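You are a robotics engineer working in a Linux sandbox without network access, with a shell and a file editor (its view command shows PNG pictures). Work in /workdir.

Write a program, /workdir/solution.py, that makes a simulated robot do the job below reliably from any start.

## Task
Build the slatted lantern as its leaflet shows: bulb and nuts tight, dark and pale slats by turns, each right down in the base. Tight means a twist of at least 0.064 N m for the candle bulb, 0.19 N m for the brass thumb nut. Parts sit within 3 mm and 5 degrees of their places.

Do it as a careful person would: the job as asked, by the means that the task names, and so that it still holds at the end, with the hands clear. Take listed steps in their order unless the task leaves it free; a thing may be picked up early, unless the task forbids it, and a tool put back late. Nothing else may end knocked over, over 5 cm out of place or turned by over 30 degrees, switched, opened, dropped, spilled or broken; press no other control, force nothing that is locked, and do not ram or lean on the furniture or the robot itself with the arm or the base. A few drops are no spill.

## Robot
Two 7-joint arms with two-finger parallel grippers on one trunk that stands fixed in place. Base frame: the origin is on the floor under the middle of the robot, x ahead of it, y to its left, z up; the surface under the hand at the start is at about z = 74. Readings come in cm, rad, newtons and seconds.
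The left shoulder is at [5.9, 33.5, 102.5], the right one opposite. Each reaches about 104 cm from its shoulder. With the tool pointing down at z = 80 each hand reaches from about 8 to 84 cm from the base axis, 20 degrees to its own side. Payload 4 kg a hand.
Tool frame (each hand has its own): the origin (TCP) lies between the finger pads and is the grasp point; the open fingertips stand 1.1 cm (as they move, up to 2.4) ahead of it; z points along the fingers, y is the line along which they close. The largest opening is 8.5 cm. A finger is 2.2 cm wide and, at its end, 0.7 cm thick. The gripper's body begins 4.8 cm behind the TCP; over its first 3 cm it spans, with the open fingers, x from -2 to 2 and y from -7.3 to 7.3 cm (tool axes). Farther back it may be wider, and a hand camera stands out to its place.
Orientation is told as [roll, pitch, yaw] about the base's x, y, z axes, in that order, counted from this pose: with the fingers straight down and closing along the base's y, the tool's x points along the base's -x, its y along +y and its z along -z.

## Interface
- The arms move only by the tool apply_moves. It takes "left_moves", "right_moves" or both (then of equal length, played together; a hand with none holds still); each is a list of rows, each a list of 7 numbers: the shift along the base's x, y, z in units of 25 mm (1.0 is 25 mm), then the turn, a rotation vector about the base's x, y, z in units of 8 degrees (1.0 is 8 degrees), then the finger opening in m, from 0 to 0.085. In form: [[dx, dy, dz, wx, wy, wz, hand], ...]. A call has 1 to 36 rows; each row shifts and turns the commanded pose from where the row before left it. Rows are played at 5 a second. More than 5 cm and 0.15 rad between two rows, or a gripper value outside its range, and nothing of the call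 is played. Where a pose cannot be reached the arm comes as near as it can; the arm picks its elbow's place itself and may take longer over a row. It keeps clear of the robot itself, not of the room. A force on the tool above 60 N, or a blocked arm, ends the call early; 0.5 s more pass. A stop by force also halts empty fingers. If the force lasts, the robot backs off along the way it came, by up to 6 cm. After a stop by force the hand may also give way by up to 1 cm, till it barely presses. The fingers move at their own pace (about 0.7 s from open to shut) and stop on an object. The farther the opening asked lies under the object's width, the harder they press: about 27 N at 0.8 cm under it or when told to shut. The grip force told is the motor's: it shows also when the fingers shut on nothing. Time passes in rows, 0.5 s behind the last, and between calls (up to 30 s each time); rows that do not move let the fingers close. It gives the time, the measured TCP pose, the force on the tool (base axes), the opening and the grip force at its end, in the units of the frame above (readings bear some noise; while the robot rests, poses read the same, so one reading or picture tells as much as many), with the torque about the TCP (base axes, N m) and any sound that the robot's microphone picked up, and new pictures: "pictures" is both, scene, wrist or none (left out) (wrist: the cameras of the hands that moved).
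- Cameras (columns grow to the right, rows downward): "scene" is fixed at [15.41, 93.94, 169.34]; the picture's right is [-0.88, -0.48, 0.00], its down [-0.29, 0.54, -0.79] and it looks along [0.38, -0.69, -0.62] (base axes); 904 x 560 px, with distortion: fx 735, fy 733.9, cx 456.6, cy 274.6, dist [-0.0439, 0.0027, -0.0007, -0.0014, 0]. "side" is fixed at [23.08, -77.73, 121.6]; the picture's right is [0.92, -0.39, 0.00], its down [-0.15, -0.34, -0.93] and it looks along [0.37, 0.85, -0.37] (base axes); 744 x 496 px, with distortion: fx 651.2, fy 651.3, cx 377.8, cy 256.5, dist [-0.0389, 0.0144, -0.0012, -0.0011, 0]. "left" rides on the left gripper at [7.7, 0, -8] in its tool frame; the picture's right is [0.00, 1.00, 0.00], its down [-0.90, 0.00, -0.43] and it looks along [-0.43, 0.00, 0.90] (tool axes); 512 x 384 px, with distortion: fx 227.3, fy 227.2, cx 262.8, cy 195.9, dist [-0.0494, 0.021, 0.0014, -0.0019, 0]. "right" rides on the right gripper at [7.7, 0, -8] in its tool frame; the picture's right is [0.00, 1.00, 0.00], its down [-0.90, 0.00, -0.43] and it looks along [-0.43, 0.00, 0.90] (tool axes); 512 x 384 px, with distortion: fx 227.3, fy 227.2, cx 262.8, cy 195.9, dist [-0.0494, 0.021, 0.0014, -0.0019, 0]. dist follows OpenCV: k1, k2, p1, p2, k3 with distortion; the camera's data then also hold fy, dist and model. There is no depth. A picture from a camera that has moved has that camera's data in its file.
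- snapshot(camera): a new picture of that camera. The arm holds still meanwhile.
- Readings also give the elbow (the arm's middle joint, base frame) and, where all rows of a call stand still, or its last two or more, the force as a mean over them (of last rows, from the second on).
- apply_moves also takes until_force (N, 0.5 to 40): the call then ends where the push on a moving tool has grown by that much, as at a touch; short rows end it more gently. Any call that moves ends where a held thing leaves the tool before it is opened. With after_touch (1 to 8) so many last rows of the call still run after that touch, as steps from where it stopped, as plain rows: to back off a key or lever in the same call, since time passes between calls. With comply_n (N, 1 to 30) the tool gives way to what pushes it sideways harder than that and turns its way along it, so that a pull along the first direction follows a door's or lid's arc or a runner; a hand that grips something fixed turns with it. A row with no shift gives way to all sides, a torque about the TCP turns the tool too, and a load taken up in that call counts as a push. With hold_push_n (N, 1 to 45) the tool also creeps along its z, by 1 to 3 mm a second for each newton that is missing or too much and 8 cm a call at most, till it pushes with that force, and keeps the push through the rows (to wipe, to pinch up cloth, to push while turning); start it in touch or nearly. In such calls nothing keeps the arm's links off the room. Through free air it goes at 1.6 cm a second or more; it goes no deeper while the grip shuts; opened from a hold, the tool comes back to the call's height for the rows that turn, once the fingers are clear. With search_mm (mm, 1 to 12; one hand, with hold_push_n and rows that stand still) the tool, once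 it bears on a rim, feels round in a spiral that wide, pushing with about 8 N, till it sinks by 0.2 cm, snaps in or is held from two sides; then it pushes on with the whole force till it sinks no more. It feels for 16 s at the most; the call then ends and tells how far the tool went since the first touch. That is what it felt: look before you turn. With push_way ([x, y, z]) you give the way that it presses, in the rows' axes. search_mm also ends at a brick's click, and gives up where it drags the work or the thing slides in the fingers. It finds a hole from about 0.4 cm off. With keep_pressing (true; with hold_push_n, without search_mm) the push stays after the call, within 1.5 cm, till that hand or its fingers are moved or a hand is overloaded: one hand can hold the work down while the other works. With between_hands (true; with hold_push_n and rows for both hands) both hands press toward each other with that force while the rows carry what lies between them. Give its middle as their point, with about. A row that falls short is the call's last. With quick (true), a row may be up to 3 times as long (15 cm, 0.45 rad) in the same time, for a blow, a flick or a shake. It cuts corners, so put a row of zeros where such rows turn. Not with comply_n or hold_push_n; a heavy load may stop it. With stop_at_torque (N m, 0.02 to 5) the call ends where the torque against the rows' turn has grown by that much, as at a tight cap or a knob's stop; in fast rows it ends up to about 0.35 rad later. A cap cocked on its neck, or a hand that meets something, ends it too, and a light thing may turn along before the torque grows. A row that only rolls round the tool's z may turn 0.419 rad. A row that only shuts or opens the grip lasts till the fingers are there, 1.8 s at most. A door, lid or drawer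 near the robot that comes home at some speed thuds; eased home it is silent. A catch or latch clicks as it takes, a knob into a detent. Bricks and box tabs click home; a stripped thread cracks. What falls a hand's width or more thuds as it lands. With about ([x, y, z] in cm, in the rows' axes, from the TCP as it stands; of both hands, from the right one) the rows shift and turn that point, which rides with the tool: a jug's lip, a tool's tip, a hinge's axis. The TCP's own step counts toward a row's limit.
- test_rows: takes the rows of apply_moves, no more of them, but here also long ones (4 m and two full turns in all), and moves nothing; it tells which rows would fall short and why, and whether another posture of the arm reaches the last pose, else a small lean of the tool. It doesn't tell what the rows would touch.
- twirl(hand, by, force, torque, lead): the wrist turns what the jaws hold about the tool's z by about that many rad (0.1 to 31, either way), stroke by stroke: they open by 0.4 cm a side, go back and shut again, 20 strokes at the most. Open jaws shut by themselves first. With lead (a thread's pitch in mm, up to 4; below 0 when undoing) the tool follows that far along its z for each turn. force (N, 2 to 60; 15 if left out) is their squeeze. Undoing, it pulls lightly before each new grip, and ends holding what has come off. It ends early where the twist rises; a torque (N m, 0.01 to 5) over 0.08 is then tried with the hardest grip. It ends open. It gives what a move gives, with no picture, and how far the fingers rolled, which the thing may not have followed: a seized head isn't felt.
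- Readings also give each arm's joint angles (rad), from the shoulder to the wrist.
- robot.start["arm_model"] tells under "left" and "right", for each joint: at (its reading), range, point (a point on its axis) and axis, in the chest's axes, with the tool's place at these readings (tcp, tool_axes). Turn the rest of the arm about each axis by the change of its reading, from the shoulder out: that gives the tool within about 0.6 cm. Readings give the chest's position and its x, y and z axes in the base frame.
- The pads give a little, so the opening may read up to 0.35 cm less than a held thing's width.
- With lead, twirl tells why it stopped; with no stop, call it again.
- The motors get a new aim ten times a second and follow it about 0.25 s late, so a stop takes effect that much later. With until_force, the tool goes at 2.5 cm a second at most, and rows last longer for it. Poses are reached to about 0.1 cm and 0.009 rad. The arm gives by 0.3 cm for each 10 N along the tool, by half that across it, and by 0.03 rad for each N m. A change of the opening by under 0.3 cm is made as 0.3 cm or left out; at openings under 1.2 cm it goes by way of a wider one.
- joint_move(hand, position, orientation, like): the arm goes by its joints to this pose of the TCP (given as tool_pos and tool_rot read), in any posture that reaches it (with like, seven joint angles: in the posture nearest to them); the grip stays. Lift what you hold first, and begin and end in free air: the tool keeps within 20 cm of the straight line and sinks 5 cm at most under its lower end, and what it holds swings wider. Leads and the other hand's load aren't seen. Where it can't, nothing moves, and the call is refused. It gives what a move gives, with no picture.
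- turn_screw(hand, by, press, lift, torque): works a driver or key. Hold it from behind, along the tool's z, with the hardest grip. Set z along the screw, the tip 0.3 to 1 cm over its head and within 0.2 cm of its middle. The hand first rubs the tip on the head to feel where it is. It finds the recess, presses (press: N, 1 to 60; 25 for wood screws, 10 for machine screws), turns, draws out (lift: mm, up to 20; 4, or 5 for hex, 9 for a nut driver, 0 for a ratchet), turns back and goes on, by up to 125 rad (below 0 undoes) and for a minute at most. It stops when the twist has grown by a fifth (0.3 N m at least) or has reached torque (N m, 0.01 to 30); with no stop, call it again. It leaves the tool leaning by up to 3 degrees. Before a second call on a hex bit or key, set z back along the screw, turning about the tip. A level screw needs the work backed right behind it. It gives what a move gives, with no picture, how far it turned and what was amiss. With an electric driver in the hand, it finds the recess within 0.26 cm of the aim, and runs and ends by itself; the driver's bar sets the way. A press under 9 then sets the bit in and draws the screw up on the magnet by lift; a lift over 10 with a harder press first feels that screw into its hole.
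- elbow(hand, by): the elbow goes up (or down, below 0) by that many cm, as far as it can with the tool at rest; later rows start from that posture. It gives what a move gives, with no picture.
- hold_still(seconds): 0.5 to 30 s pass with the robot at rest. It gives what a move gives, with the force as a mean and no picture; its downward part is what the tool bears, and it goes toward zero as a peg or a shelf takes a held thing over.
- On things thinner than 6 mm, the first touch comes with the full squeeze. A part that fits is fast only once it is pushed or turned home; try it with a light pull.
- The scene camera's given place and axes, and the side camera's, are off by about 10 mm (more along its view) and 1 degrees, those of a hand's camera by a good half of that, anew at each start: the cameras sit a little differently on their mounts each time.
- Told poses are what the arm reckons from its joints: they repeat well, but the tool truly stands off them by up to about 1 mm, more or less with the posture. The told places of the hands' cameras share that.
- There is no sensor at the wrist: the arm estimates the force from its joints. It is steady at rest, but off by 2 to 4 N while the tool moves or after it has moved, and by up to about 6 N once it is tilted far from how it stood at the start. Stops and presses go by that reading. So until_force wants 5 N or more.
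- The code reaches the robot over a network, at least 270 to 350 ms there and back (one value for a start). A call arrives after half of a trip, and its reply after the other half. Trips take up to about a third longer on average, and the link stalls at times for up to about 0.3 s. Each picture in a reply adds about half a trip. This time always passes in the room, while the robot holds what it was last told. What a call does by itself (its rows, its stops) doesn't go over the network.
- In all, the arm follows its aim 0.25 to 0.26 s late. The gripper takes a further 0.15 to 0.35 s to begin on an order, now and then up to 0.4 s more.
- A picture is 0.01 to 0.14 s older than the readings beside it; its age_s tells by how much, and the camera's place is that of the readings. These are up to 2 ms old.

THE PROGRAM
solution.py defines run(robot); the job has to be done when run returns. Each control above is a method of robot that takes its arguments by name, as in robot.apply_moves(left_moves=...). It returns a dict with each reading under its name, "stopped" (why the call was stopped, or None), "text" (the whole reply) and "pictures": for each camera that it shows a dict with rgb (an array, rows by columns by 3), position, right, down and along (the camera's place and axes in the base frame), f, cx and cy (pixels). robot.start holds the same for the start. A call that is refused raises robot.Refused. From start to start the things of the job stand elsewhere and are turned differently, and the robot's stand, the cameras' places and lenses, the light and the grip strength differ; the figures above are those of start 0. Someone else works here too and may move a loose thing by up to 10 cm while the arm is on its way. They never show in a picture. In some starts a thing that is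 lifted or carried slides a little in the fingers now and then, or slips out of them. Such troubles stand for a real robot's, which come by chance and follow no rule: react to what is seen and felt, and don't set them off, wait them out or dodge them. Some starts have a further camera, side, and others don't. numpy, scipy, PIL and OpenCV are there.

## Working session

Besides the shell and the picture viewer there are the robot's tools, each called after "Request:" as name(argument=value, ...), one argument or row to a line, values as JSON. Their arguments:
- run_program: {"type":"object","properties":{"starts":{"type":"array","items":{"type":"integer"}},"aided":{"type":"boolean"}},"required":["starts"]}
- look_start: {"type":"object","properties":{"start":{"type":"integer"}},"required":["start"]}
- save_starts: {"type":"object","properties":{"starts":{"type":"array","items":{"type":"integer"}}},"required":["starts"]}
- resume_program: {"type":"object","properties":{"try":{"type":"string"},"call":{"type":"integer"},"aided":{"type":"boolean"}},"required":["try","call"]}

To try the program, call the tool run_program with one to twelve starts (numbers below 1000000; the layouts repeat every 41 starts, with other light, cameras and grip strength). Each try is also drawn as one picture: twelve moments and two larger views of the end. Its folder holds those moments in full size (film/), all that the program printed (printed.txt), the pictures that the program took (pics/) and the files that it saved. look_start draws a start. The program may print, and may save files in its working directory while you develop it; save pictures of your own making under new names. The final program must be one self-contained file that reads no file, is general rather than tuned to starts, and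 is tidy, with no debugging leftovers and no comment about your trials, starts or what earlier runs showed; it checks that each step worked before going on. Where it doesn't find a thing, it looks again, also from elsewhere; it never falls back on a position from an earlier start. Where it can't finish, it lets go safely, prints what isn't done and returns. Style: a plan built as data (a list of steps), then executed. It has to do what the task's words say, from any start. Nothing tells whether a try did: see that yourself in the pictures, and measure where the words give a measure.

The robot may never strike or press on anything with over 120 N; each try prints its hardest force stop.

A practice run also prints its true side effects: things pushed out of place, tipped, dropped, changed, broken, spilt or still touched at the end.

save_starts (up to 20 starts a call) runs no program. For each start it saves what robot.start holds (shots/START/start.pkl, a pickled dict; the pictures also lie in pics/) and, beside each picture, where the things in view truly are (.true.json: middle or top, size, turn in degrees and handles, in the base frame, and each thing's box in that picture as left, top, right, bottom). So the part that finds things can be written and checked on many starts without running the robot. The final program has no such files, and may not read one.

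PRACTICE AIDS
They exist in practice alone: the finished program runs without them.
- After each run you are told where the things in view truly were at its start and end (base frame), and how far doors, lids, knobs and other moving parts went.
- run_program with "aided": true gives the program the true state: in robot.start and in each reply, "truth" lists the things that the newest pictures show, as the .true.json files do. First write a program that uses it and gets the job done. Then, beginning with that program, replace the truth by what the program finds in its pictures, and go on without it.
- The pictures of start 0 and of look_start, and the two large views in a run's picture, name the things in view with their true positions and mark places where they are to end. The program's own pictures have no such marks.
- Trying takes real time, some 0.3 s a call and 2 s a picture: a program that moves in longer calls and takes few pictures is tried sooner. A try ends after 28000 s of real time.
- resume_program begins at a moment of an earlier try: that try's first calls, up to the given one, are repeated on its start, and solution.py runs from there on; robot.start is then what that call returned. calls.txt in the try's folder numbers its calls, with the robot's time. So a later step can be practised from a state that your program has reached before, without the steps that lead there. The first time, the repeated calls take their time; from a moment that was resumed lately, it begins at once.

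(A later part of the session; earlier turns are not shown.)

```bash
cd /workdir/dev; wc -l src/*; cat mk.sh; cat src/a_geom.py src/b_arm.py
```

```text
   228 src/a_geom.py
   232 src/b_arm.py
   157 src/c_kit.py
   357 src/d_plan.py
   287 src/e_view.py
   225 src/f_find.py
   141 src/g_cell.py
   424 src/h_steps.py
    85 src/i_run.py
  2136 total
#!/bin/bash
# mk.sh files... : src + files -> solution.py
cd /workdir/dev; cat src/[a-z]_*.py "$@" > ../solution.py
import math
from dataclasses import dataclass, field, replace
from functools import cached_property, lru_cache
from itertools import combinations, islice, product, takewhile

import cv2
import numpy as np
from scipy import ndimage
from scipy.optimize import least_squares
from scipy.spatial.transform import Rotation

# ----------------------------------------------------------------------------------------------
# Poses and solids. Lengths are in cm, angles in rad; a pose is a 4 x 4 matrix.
# ----------------------------------------------------------------------------------------------

DEG = math.pi / 180
X, Y, Z = np.eye(3)
DOWN = np.diag([-1.0, 1.0, -1.0])


class Trouble(Exception):
    """A step did not work out."""


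def unit(v):
    v = np.asarray(v, float)
    return v / np.maximum(np.linalg.norm(v, axis=-1, keepdims=True), 1e-12)


def length(v):
    return float(np.linalg.norm(v))


def wrap(angle, period=2 * math.pi):
    return (angle + period / 2) % period - period / 2


def turn(vector):
    return cv2.Rodrigues(np.asarray(vector, float))[0]


def turn_vector(matrix):
    return Rotation.from_matrix(matrix).as_rotvec()


def turn_between(a, b):
    """The smallest turn that takes direction a to direction b."""
    axis = np.cross(a, b)
    if length(axis) < 1e-9:
        return np.eye(3) if np.dot(a, b) > 0 else turn(math.pi * unit(np.cross(a, [0.3, 0.9, 0.1])))
    return turn(unit(axis) * math.atan2(length(axis), np.dot(a, b)))


def angle_between(a, b):
    return math.atan2(length(np.cross(a, b)), np.dot(a, b))


def pose(position=(0, 0, 0), axes=None):
    result = np.eye(4)
    result[:3, 3] = position
    if axes is not None:
        result[:3, :3] = axes
    return result


def inverse(p):
    return pose(-p[:3, :3].T @ p[:3, 3], p[:3, :3].T)


def carry(p, points):
    return np.asarray(points, float) @ p[:3, :3].T + p[:3, 3]


def shifted(p, shift):
    return pose(shift) @ p


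def turned(p, vector, about):
    return pose(about, turn(vector)) @ pose(-np.asarray(about)) @ p


def gap_between(a, b):
    """Distance and angle between two poses."""
    return length(a[:3, 3] - b[:3, 3]), length(turn_vector(a[:3, :3] @ b[:3, :3].T))


def heading(p):
    return math.atan2(p[1, 0], p[0, 0])


def tilt(p):
    return angle_between(p[:3, 2], Z)


def facing(yaw, lean):
    """Tool axes with the fingers leaning from straight down toward yaw; the camera trails."""
    return turn(yaw * Z) @ turn(-lean * Y) @ DOWN


@dataclass
class Solid:
    """A box, a cylinder along z or an ellipsoid, by its middle pose and its half sizes."""
    form: str
    place: np.ndarray
    half: np.ndarray
    bore: float = 0.0

    def at(self, p):
        return Solid(self.form, p @ self.place, self.half, self.bore)

    def distance(self, points):
        local = (points - self.place[:3, 3]) @ self.place[:3, :3]
        if self.form == "egg":
            size = np.linalg.norm(local / self.half, axis=-1)
            return size * (size - 1) / np.maximum(np.linalg.norm(local / self.half ** 2, axis=-1), 1e-9)
        if self.form == "box":
            out = np.abs(local) - self.half
        else:
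            out = np.stack([np.hypot(local[..., 0], local[..., 1]) - self.half[0],
                            np.abs(local[..., 2]) - self.half[2]], -1)
        return np.linalg.norm(np.maximum(out, 0), axis=-1) + np.minimum(out.max(-1), 0)

    def extent(self):
        reach = np.abs(self.place[:3, :3]) @ self.half
        return self.place[:3, 3] - reach, self.place[:3, 3] + reach

    def skin(self, spacing):
        """Points spread over the surface."""
        ticks = [np.linspace(-h, h, max(2, math.ceil(2 * h / spacing) + 1)) for h in self.half]
        if self.form == "box":
            points = np.stack(np.meshgrid(*ticks), -1).reshape(-1, 3)
            return carry(self.place, points[(np.abs(points) >= self.half - 1e-9).any(1)])
        count = 4 * max(2, math.ceil(math.pi / 2 * self.half[0] / spacing))
        angle, z = np.meshgrid(np.arange(count) * 2 * math.pi / count, ticks[2])
        radius = self.half[0] * (np.sqrt(np.maximum(1 - (z / self.half[2]) ** 2, 0)) if self.form == "egg" else 1)
        return carry(self.place, np.stack([radius * np.cos(angle), radius * np.sin(angle), z], -1).reshape(-1, 3))

    def blocks(self, eye, points, slack=0.08):
        """Which of the sight lines from the eye to the points pass through this solid."""
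        half = np.maximum(self.half - slack, 0.02)
        start = (eye - self.place[:3, 3]) @ self.place[:3, :3] / half
        way = (points - eye) @ self.place[:3, :3] / half
        enter, leave = np.zeros(len(points)), np.ones(len(points))
        round_axes = {"box": 0, "rod": 2, "egg": 3}[self.form]
        if round_axes:
            s, w = start[:round_axes], way[:, :round_axes]
            a, b = np.maximum((w * w).sum(1), 1e-12), w @ s
            root = np.sqrt(np.maximum(b * b - a * (s @ s - 1), 0))
            enter, leave = np.maximum(enter, (-b - root) / a), np.minimum(leave, (-b + root) / a)
        for k in range(round_axes, 3):
            w = np.where(np.abs(way[:, k]) < 1e-9, 1e-9, way[:, k])
            near, far = (-1 - start[k]) / w, (1 - start[k]) / w
            enter, leave = np.maximum(enter, np.minimum(near, far)), np.minimum(leave, np.maximum(near, far))
        blocked = leave > enter
        if self.bore:
            ends = [np.hypot(*(start[:2] + t[:, None] * way[:, :2]).T) * half[0] for t in (enter, leave)]
            blocked &= np.maximum(*ends) > self.bore + slack
        return blocked

    def outline(self, eye, spacing):
        """The edges that face the eye: points, directions, the way into the solid, and whether each is a contour."""
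        eye, half, edges = carry(inverse(self.place), eye), self.half, []

        def ticks(size, least=1):
            count = max(least, round(size / spacing))
            return (np.arange(count)[:, None] + 0.5) / count

        def add(points, along, inward, faces):
            columns = [np.broadcast_to(v, points.shape) for v in (points, along, inward, np.reshape(faces, (-1, 1)))]
            edges.append(np.stack(columns, 1)[columns[3][:, 0] > 0])

        if self.form == "box":
            for k, a, b in product(range(3), (-1, 1), (-1, 1)):
                u, v, w = np.roll(np.eye(3), -k, 0) * [[1], [a], [b]]
                if half[k] > 0.1:
                    add(half * (v + w + (2 * ticks(2 * half[k]) - 1) * u), u, -v - w,
                        sum(eye @ n > half @ np.abs(n) for n in (v, w)))
        else:
            angle = 2 * math.pi * ticks(2 * math.pi * half[0], 10)
            if self.form == "rod":
                out = np.cos(angle) * X + np.sin(angle) * Y
                for s in (-1, 1):
                    add(half * (out + s * Z), np.cross(Z, out), -out - s * Z, (out @ eye > half[0]) + int(s * eye[2] > half[2]))
                    side = math.atan2(eye[1], eye[0]) + s * math.acos(min(half[0] / max(length(eye[:2]), 1e-6), 1))
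                    flank = np.array([math.cos(side), math.sin(side), 0])
                    add(half * (flank + (2 * ticks(2 * half[2]) - 1) * Z), Z, -flank, int(half[2] > 0.1 and length(eye[:2]) > half[0]))
            else:
                angle = 2 * math.pi * ticks(math.pi * (half[0] + half[2]))
                ahead, far = unit(eye / half), length(eye / half)
                side = unit(np.cross(ahead, (0.01, 0.02, 1)))
                out = np.cos(angle) * side + np.sin(angle) * np.cross(ahead, side)
                add(half * (ahead / far + math.sqrt(max(1 - far ** -2, 0)) * out), unit(half * np.cross(ahead, out)), -half * out, 1)
        edges, axes = np.concatenate(edges), self.place[:3, :3].T
        return carry(self.place, edges[:, 0]), edges[:, 1] @ axes, edges[:, 2] @ axes, edges[:, 3, 0] == 1


def box(x, y, z):
    """A box between two bounds along each axis."""
    bounds = np.array([x, y, z], float)
    return Solid("box", pose(bounds.mean(1)), np.abs(bounds[:, 1] - bounds[:, 0]) / 2)


def rod(radius, low, high, x=0.0, y=0.0, form="rod", bore=0.0):
    return Solid(form, pose((x, y, (low + high) / 2)), np.array([radius, radius, (high - low) / 2]), bore)


def bar(a, b, half_x, half_y, form="box"):
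    """A box or cylinder that runs from point a to point b."""
    a, b = np.asarray(a, float), np.asarray(b, float)
    return Solid(form, pose((a + b) / 2, turn_between(Z, unit(b - a))), np.array([half_x, half_y, length(b - a) / 2]))


def clearance(points, margins, solids, cap=1.5):
    """The least room, beyond their margins, between some points and some solids."""
    points = points.reshape(-1, 3)
    margins = np.resize(margins, len(points))
    reach = cap + margins.max()
    low, high = points.min(0) - reach, points.max(0) + reach
    least = cap
    for solid in solids:
        a, b = solid.extent()
        if (a > high).any() or (b < low).any():
            continue
        near = ((points > a - reach) & (points < b + reach)).all(1)
        if near.any():
            least = min(least, (solid.distance(points[near]) - margins[near]).min())
    return least


# ----------------------------------------------------------------------------------------------
# The hand's shape, the arm's reach and its moves
# ----------------------------------------------------------------------------------------------

WIDEST = 8.5
FINGER_SOLIDS = 14                          # so many of the hand's solids lie ahead of its camera
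FAR_REACH, NEAR_REACH = 72.6, 27.0          # shoulder to wrist
ROLL_RANGE = (-2.85, 3.3)                   # the last joint; the elbow swings out for the upper end
CAMERA_MOUNT = pose((7.7, 0, -8.05), turn(-0.445 * Y) @ turn(math.pi / 2 * Z))


def fingertip(opening):
    """How far the fingertips stand ahead of the TCP."""
    return 1.1 + 0.93 * (math.sqrt(5.715 ** 2 - (opening / 2 - 0.49) ** 2) - 4.3)


@lru_cache(None)
def hand_solids(opening):
    """The hand in its tool frame, as pairs of a solid and the room to keep round it."""
    tip, half = fingertip(opening), opening / 2
    knuckle = 5.2 + 0.16 * opening, -6.3 - 0.27 * opening
    solids = []
    for s in (-1, 1):
        joint = (0, s * (half + 1.9), tip - 4.5)
        solids += [(box((-1.1, 1.1), (s * half, s * (half + 0.75)), (tip - 3.8, tip)), 0.08),
                   (box((-0.75, 0.75), (s * (half + 0.7), s * (half + 1.3)), (tip - 4.2, tip - 1.6)), 0.15),
                   (box((-1.9, 1.9), (s * (half + 0.1), s * (half + 1.6)), (tip - 5.3, tip - 3.9)), 0.25),
                   (box((-1.4, 1.4), (s * (half + 1.6), s * (half + 2.9)), (tip - 5.6, tip - 3.9)), 0.25),
                   (bar(joint, (0, s * knuckle[0], knuckle[1] - 0.6), 1.4, 0.7), 0.3),
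                   (bar((0, s * (half + 0.8), tip - 4.8), (0, s * 1.3, -7.6), 1.9, 0.6), 0.3)]
    solids += [(box((-2, 2), (-4.2, 4.2), (-10, -6.5)), 0.4),
               (box((-2, 2), (-2, 2), (-6.5, -4.8)), 0.3),
               (rod(3.9, -22, -9.7), 0.4),
               (rod(4.7, -35, -22), 0.8),
               (box((-5.8, -2), (-1.7, 1.7), (-11.8, -8)), 0.4),
               (box((3.5, 7.4), (-4.6, 4.6), (-16.3, -13.4)), 0.5),
               (bar((3.6, 0, -12.1), (7.2, 0, -10.2), 0.6, 0.6), 0.5),
               (bar((7.65, 0, -8.3), (8.75, 0, -10.9), 1.3, 1.4), 0.6)]
    return solids


@lru_cache(None)
def hand_skin(opening):
    """Points on the hand, and the room that each is to keep."""
    skins = [(solid.skin(0.75 if room < 0.2 else 1.0 if room < 0.7 else 1.8), room)
             for solid, room in hand_solids(opening)]
    return np.vstack([s for s, _ in skins]), np.concatenate([np.full(len(s), room) for s, room in skins])


def swing_and_yaw(axes):
    """Splits tool axes into a yaw about the vertical and the level turn that follows it."""
    swing = turn_between(-Z, axes[:, 2])
    return turn_vector(swing), heading(swing.T @ axes @ DOWN)


def line(a, b, step=2.0, turn_step=0.1):
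    """Poses on the straight way from a to b, without a."""
    distance, angle = gap_between(a, b)
    count = max(1, math.ceil(max(distance / step, angle / turn_step)))
    vector = turn_vector(b[:3, :3] @ a[:3, :3].T)
    return [pose(a[:3, 3] + t * (b[:3, 3] - a[:3, 3]), turn(t * vector) @ a[:3, :3])
            for t in np.arange(1, count + 1) / count]


class Arm:
    """One arm: what it can reach, what it was last told, and its moves."""

    def __init__(self, robot, side):
        self.robot, self.side = robot, side
        self.sign = 1 if side == "left" else -1
        model = robot.start["arm_model"][side]
        points = np.array(model["point"]) + robot.start["chest position"]
        tcp = np.array(model["tcp"]) + robot.start["chest position"]
        self.shoulder = points[1]
        self.links = length(points[3] - points[1]), length(points[5] - points[3]), length(tcp - points[5])
        self.read(robot.start)
        self.aim = self.tool.copy()
        self.grip = WIDEST
        self.held = None
        self.lens_error, self.white = np.eye(4), np.full(3, 150.0)
        self.flange = np.eye(3)
        self.flange = self.joint_axes(self.joints).T @ self.mirror(self.tool[:3, :3])

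    def read(self, reply):
        def value(name):
            return np.array(reply[f"{self.side}_{name}"], float)
        self.reply = reply
        self.tool = pose(value("tool_pos"), Rotation.from_euler("xyz", value("tool_rot")).as_matrix() @ DOWN)
        self.force, self.torque = value("contact_force"), value("torque")
        self.opening, self.squeeze = float(value("opening")), float(value("finger_force"))
        self.joints, self.elbow = value("joint angles"), value("elbow")

    # Reach

    def mirror(self, axes):
        flip = np.diag([1.0, self.sign, 1.0])
        return flip @ axes @ flip

    @staticmethod
    def joint_axes(joints):
        axes = np.eye(3)
        for angle, axis in zip(joints, (-Z, Y, Z, Y, Z, Y, Z)):
            axes = axes @ turn(angle * axis)
        return axes

    def wrist(self, tool):
        return tool[:3, 3] - self.links[2] * tool[:3, 2]

    def stretch(self, tool):
        return length(self.wrist(tool) - self.shoulder)

    def elbow_for(self, tool, swivel=0.5):
        """Where the elbow is when it is swung outward from its highest place by the swivel."""
        upper, fore, _ = self.links
        span = min(max(self.stretch(tool), 12.0), upper + fore - 0.01)
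        along = unit(self.wrist(tool) - self.shoulder)
        out = unit(np.cross(Z, along))
        foot = (upper ** 2 - fore ** 2 + span ** 2) / (2 * span)
        away = math.cos(swivel) * np.cross(along, out) + math.sin(swivel) * self.sign * out
        return self.shoulder + foot * along + math.sqrt(upper ** 2 - foot ** 2) * away

    def wrist_joints(self, tool):
        """The bend of the wrist and the roll of the last joint in the usual posture."""
        flip = np.array([1.0, self.sign, 1.0])
        fore = unit(self.wrist(tool) - self.elbow_for(tool)) * flip
        local = (self.mirror(tool[:3, :3]) @ self.flange.T).T @ fore
        roll = math.atan2(local[1], -local[0])
        return math.acos(np.clip(local[2], -1, 1)), (roll - ROLL_RANGE[1]) % (2 * math.pi) + ROLL_RANGE[1] - 2 * math.pi

    def strain(self, tool):
        """0 for an easy pose, rising to 1 at the limit of what the arm can do."""
        stretch = self.stretch(tool)
        bend, roll = self.wrist_joints(tool)
        return max(0.0, (stretch - FAR_REACH) / 4 + 1, (NEAR_REACH - stretch) / 6 + 1, (bend - 1.65) / 0.3,
                   (0.7 - bend) / 0.4, (roll - ROLL_RANGE[1]) / 0.5 + 1, (ROLL_RANGE[0] - roll) / 0.3 + 1)

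    def within_reach(self, tool):
        """The pose, leaned toward the shoulder about its TCP as far as the reach demands."""
        inward = self.shoulder - tool[:3, 3]
        for _ in range(60):
            if self.stretch(tool) <= FAR_REACH and self.wrist_joints(tool)[0] < 1.92:
                break
            tool = turned(tool, DEG * unit(np.cross(-tool[:3, 2], inward)), tool[:3, 3])
        return tool

    def sweep(self, a, b):
        """Poses from a to b that roll the hand the way round that its last joint allows."""
        (swing_a, yaw_a), (swing_b, yaw_b) = swing_and_yaw(a[:3, :3]), swing_and_yaw(b[:3, :3])
        first = self.wrist_joints(a)[1]
        if a is self.tool:
            first = self.joints[6] + wrap(first - self.joints[6])
        for pace, extra in product((1, 0.5, 2), (0, 2 * math.pi, -2 * math.pi)):
            yaw = wrap(yaw_b - yaw_a) + extra
            count = max(1, math.ceil(max(length(b[:3, 3] - a[:3, 3]) / 4, (abs(yaw) + length(swing_b - swing_a)) / 0.14)))
            path = [self.within_reach(pose(a[:3, 3] + t ** pace * (b[:3, 3] - a[:3, 3]),
                                           turn(swing_a + t ** pace * (swing_b - swing_a)) @ facing(yaw_a + t * yaw, 0)))
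                    for t in np.arange(1, count + 1) / count]
            rolls = [first] + [self.wrist_joints(p)[1] for p in path]
            steady = np.unwrap(rolls)
            if abs(steady[-1] - rolls[-1]) < 1 and min(first, ROLL_RANGE[0]) - 0.15 < steady.min() <= steady.max() < max(first, ROLL_RANGE[1]) + 0.15:
                return path
        return None

    def forearm(self, tool=None):
        if tool is None:
            return bar(self.wrist(self.tool), self.elbow, 5, 5, "rod")
        return bar(self.wrist(tool), self.elbow_for(tool), 5, 5, "rod")

    def solids(self, tool=None, opening=None):
        """The hand and the forearm, where they stand or at a pose."""
        hand = hand_solids(round(self.opening if opening is None else opening, 1))
        return [solid.at(self.tool if tool is None else tool) for solid, _ in hand] + [self.forearm(tool)]

    def load(self):
        """Where the held part is."""
        return self.tool @ self.held.offset

    def grips_something(self, width):
        return width - 0.3 < self.opening < width + 0.45

    # Moves

    def rows(self, path, rest=0, quick=False):
        rows, last = [], self.aim
        for goal in path:
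            for p in line(last, goal, 4.8, 0.3 if quick else 0.145):
                rows.append([*((p[:3, 3] - last[:3, 3]) / 2.5), *(turn_vector(p[:3, :3] @ last[:3, :3].T) / (8 * DEG))])
                last = p
        return [[float(v) for v in (*row, self.grip / 100)] for row in rows + [[0] * 6] * rest]

    def follow(self, path, rest=0, **options):
        """Plays a path; tells why it ended early, or None."""
        rows = self.rows(path, rest, "quick" in options)
        size = math.ceil(len(rows) / math.ceil(len(rows) / 36))
        for first in range(0, len(rows), size):
            self.read(self.robot.apply_moves(**{f"{self.side}_moves": rows[first:first + size]}, **options))
            if self.reply["stopped"]:
                break
        goal = path[-1] if path else self.aim
        distance, angle = gap_between(self.tool, goal)
        missed = "the arm fell short" if distance > 1.2 or angle > 0.07 else None
        self.aim = self.tool.copy() if self.reply["stopped"] or missed else goal.copy()
        return self.reply["stopped"] or missed

    def go(self, path, **options):
        """Plays a path through free air."""
        self.aim = self.tool.copy()
        why = self.follow(path, **options) if path else None
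        if why:
            raise Trouble(f"the {self.side} arm stopped: {why}")
        if self.held and not self.grips_something(self.held.width):
            raise Trouble(f"the {self.held.part.kind.name} slipped out of the {self.side} hand")

    def nudge(self, goal, step=2.0, **options):
        """A straight move by which the measured pose is to get to the goal; the arm's aims lie 1 mm and 0.5 deg apart."""
        swing = turn_vector(goal[:3, :3] @ self.tool[:3, :3].T)
        axes = turn(swing * (np.abs(swing) > 0.33 * DEG)) @ self.aim[:3, :3]
        return self.follow(line(self.aim, pose(self.aim[:3, 3] + np.round(goal[:3, 3] - self.tool[:3, 3], 1), axes), step), **options)

    def unwind(self):
        """Brings a shoulder that is folded over backward into the usual posture, in which the arm reaches farther."""
        if self.joints[1] < 0 and abs(self.joints[0]) > math.pi / 2:
            self.go(line(self.tool, shifted(self.tool, max(110 - self.tool[2, 3], 0) * Z)))
            like = wrap(self.joints * (1, -1, 1, 1, 1, 1, 1) + (math.pi, 0, math.pi, 0, 0, 0, 0))
            self.read(self.robot.joint_move(hand=self.side, position=self.reply[f"{self.side}_tool_pos"],
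                                            orientation=self.reply[f"{self.side}_tool_rot"], like=like.tolist()))
            self.aim = self.tool.copy()

        self.grip = min(max(opening, 0.0), WIDEST)
        self.follow([], rest=1)
```

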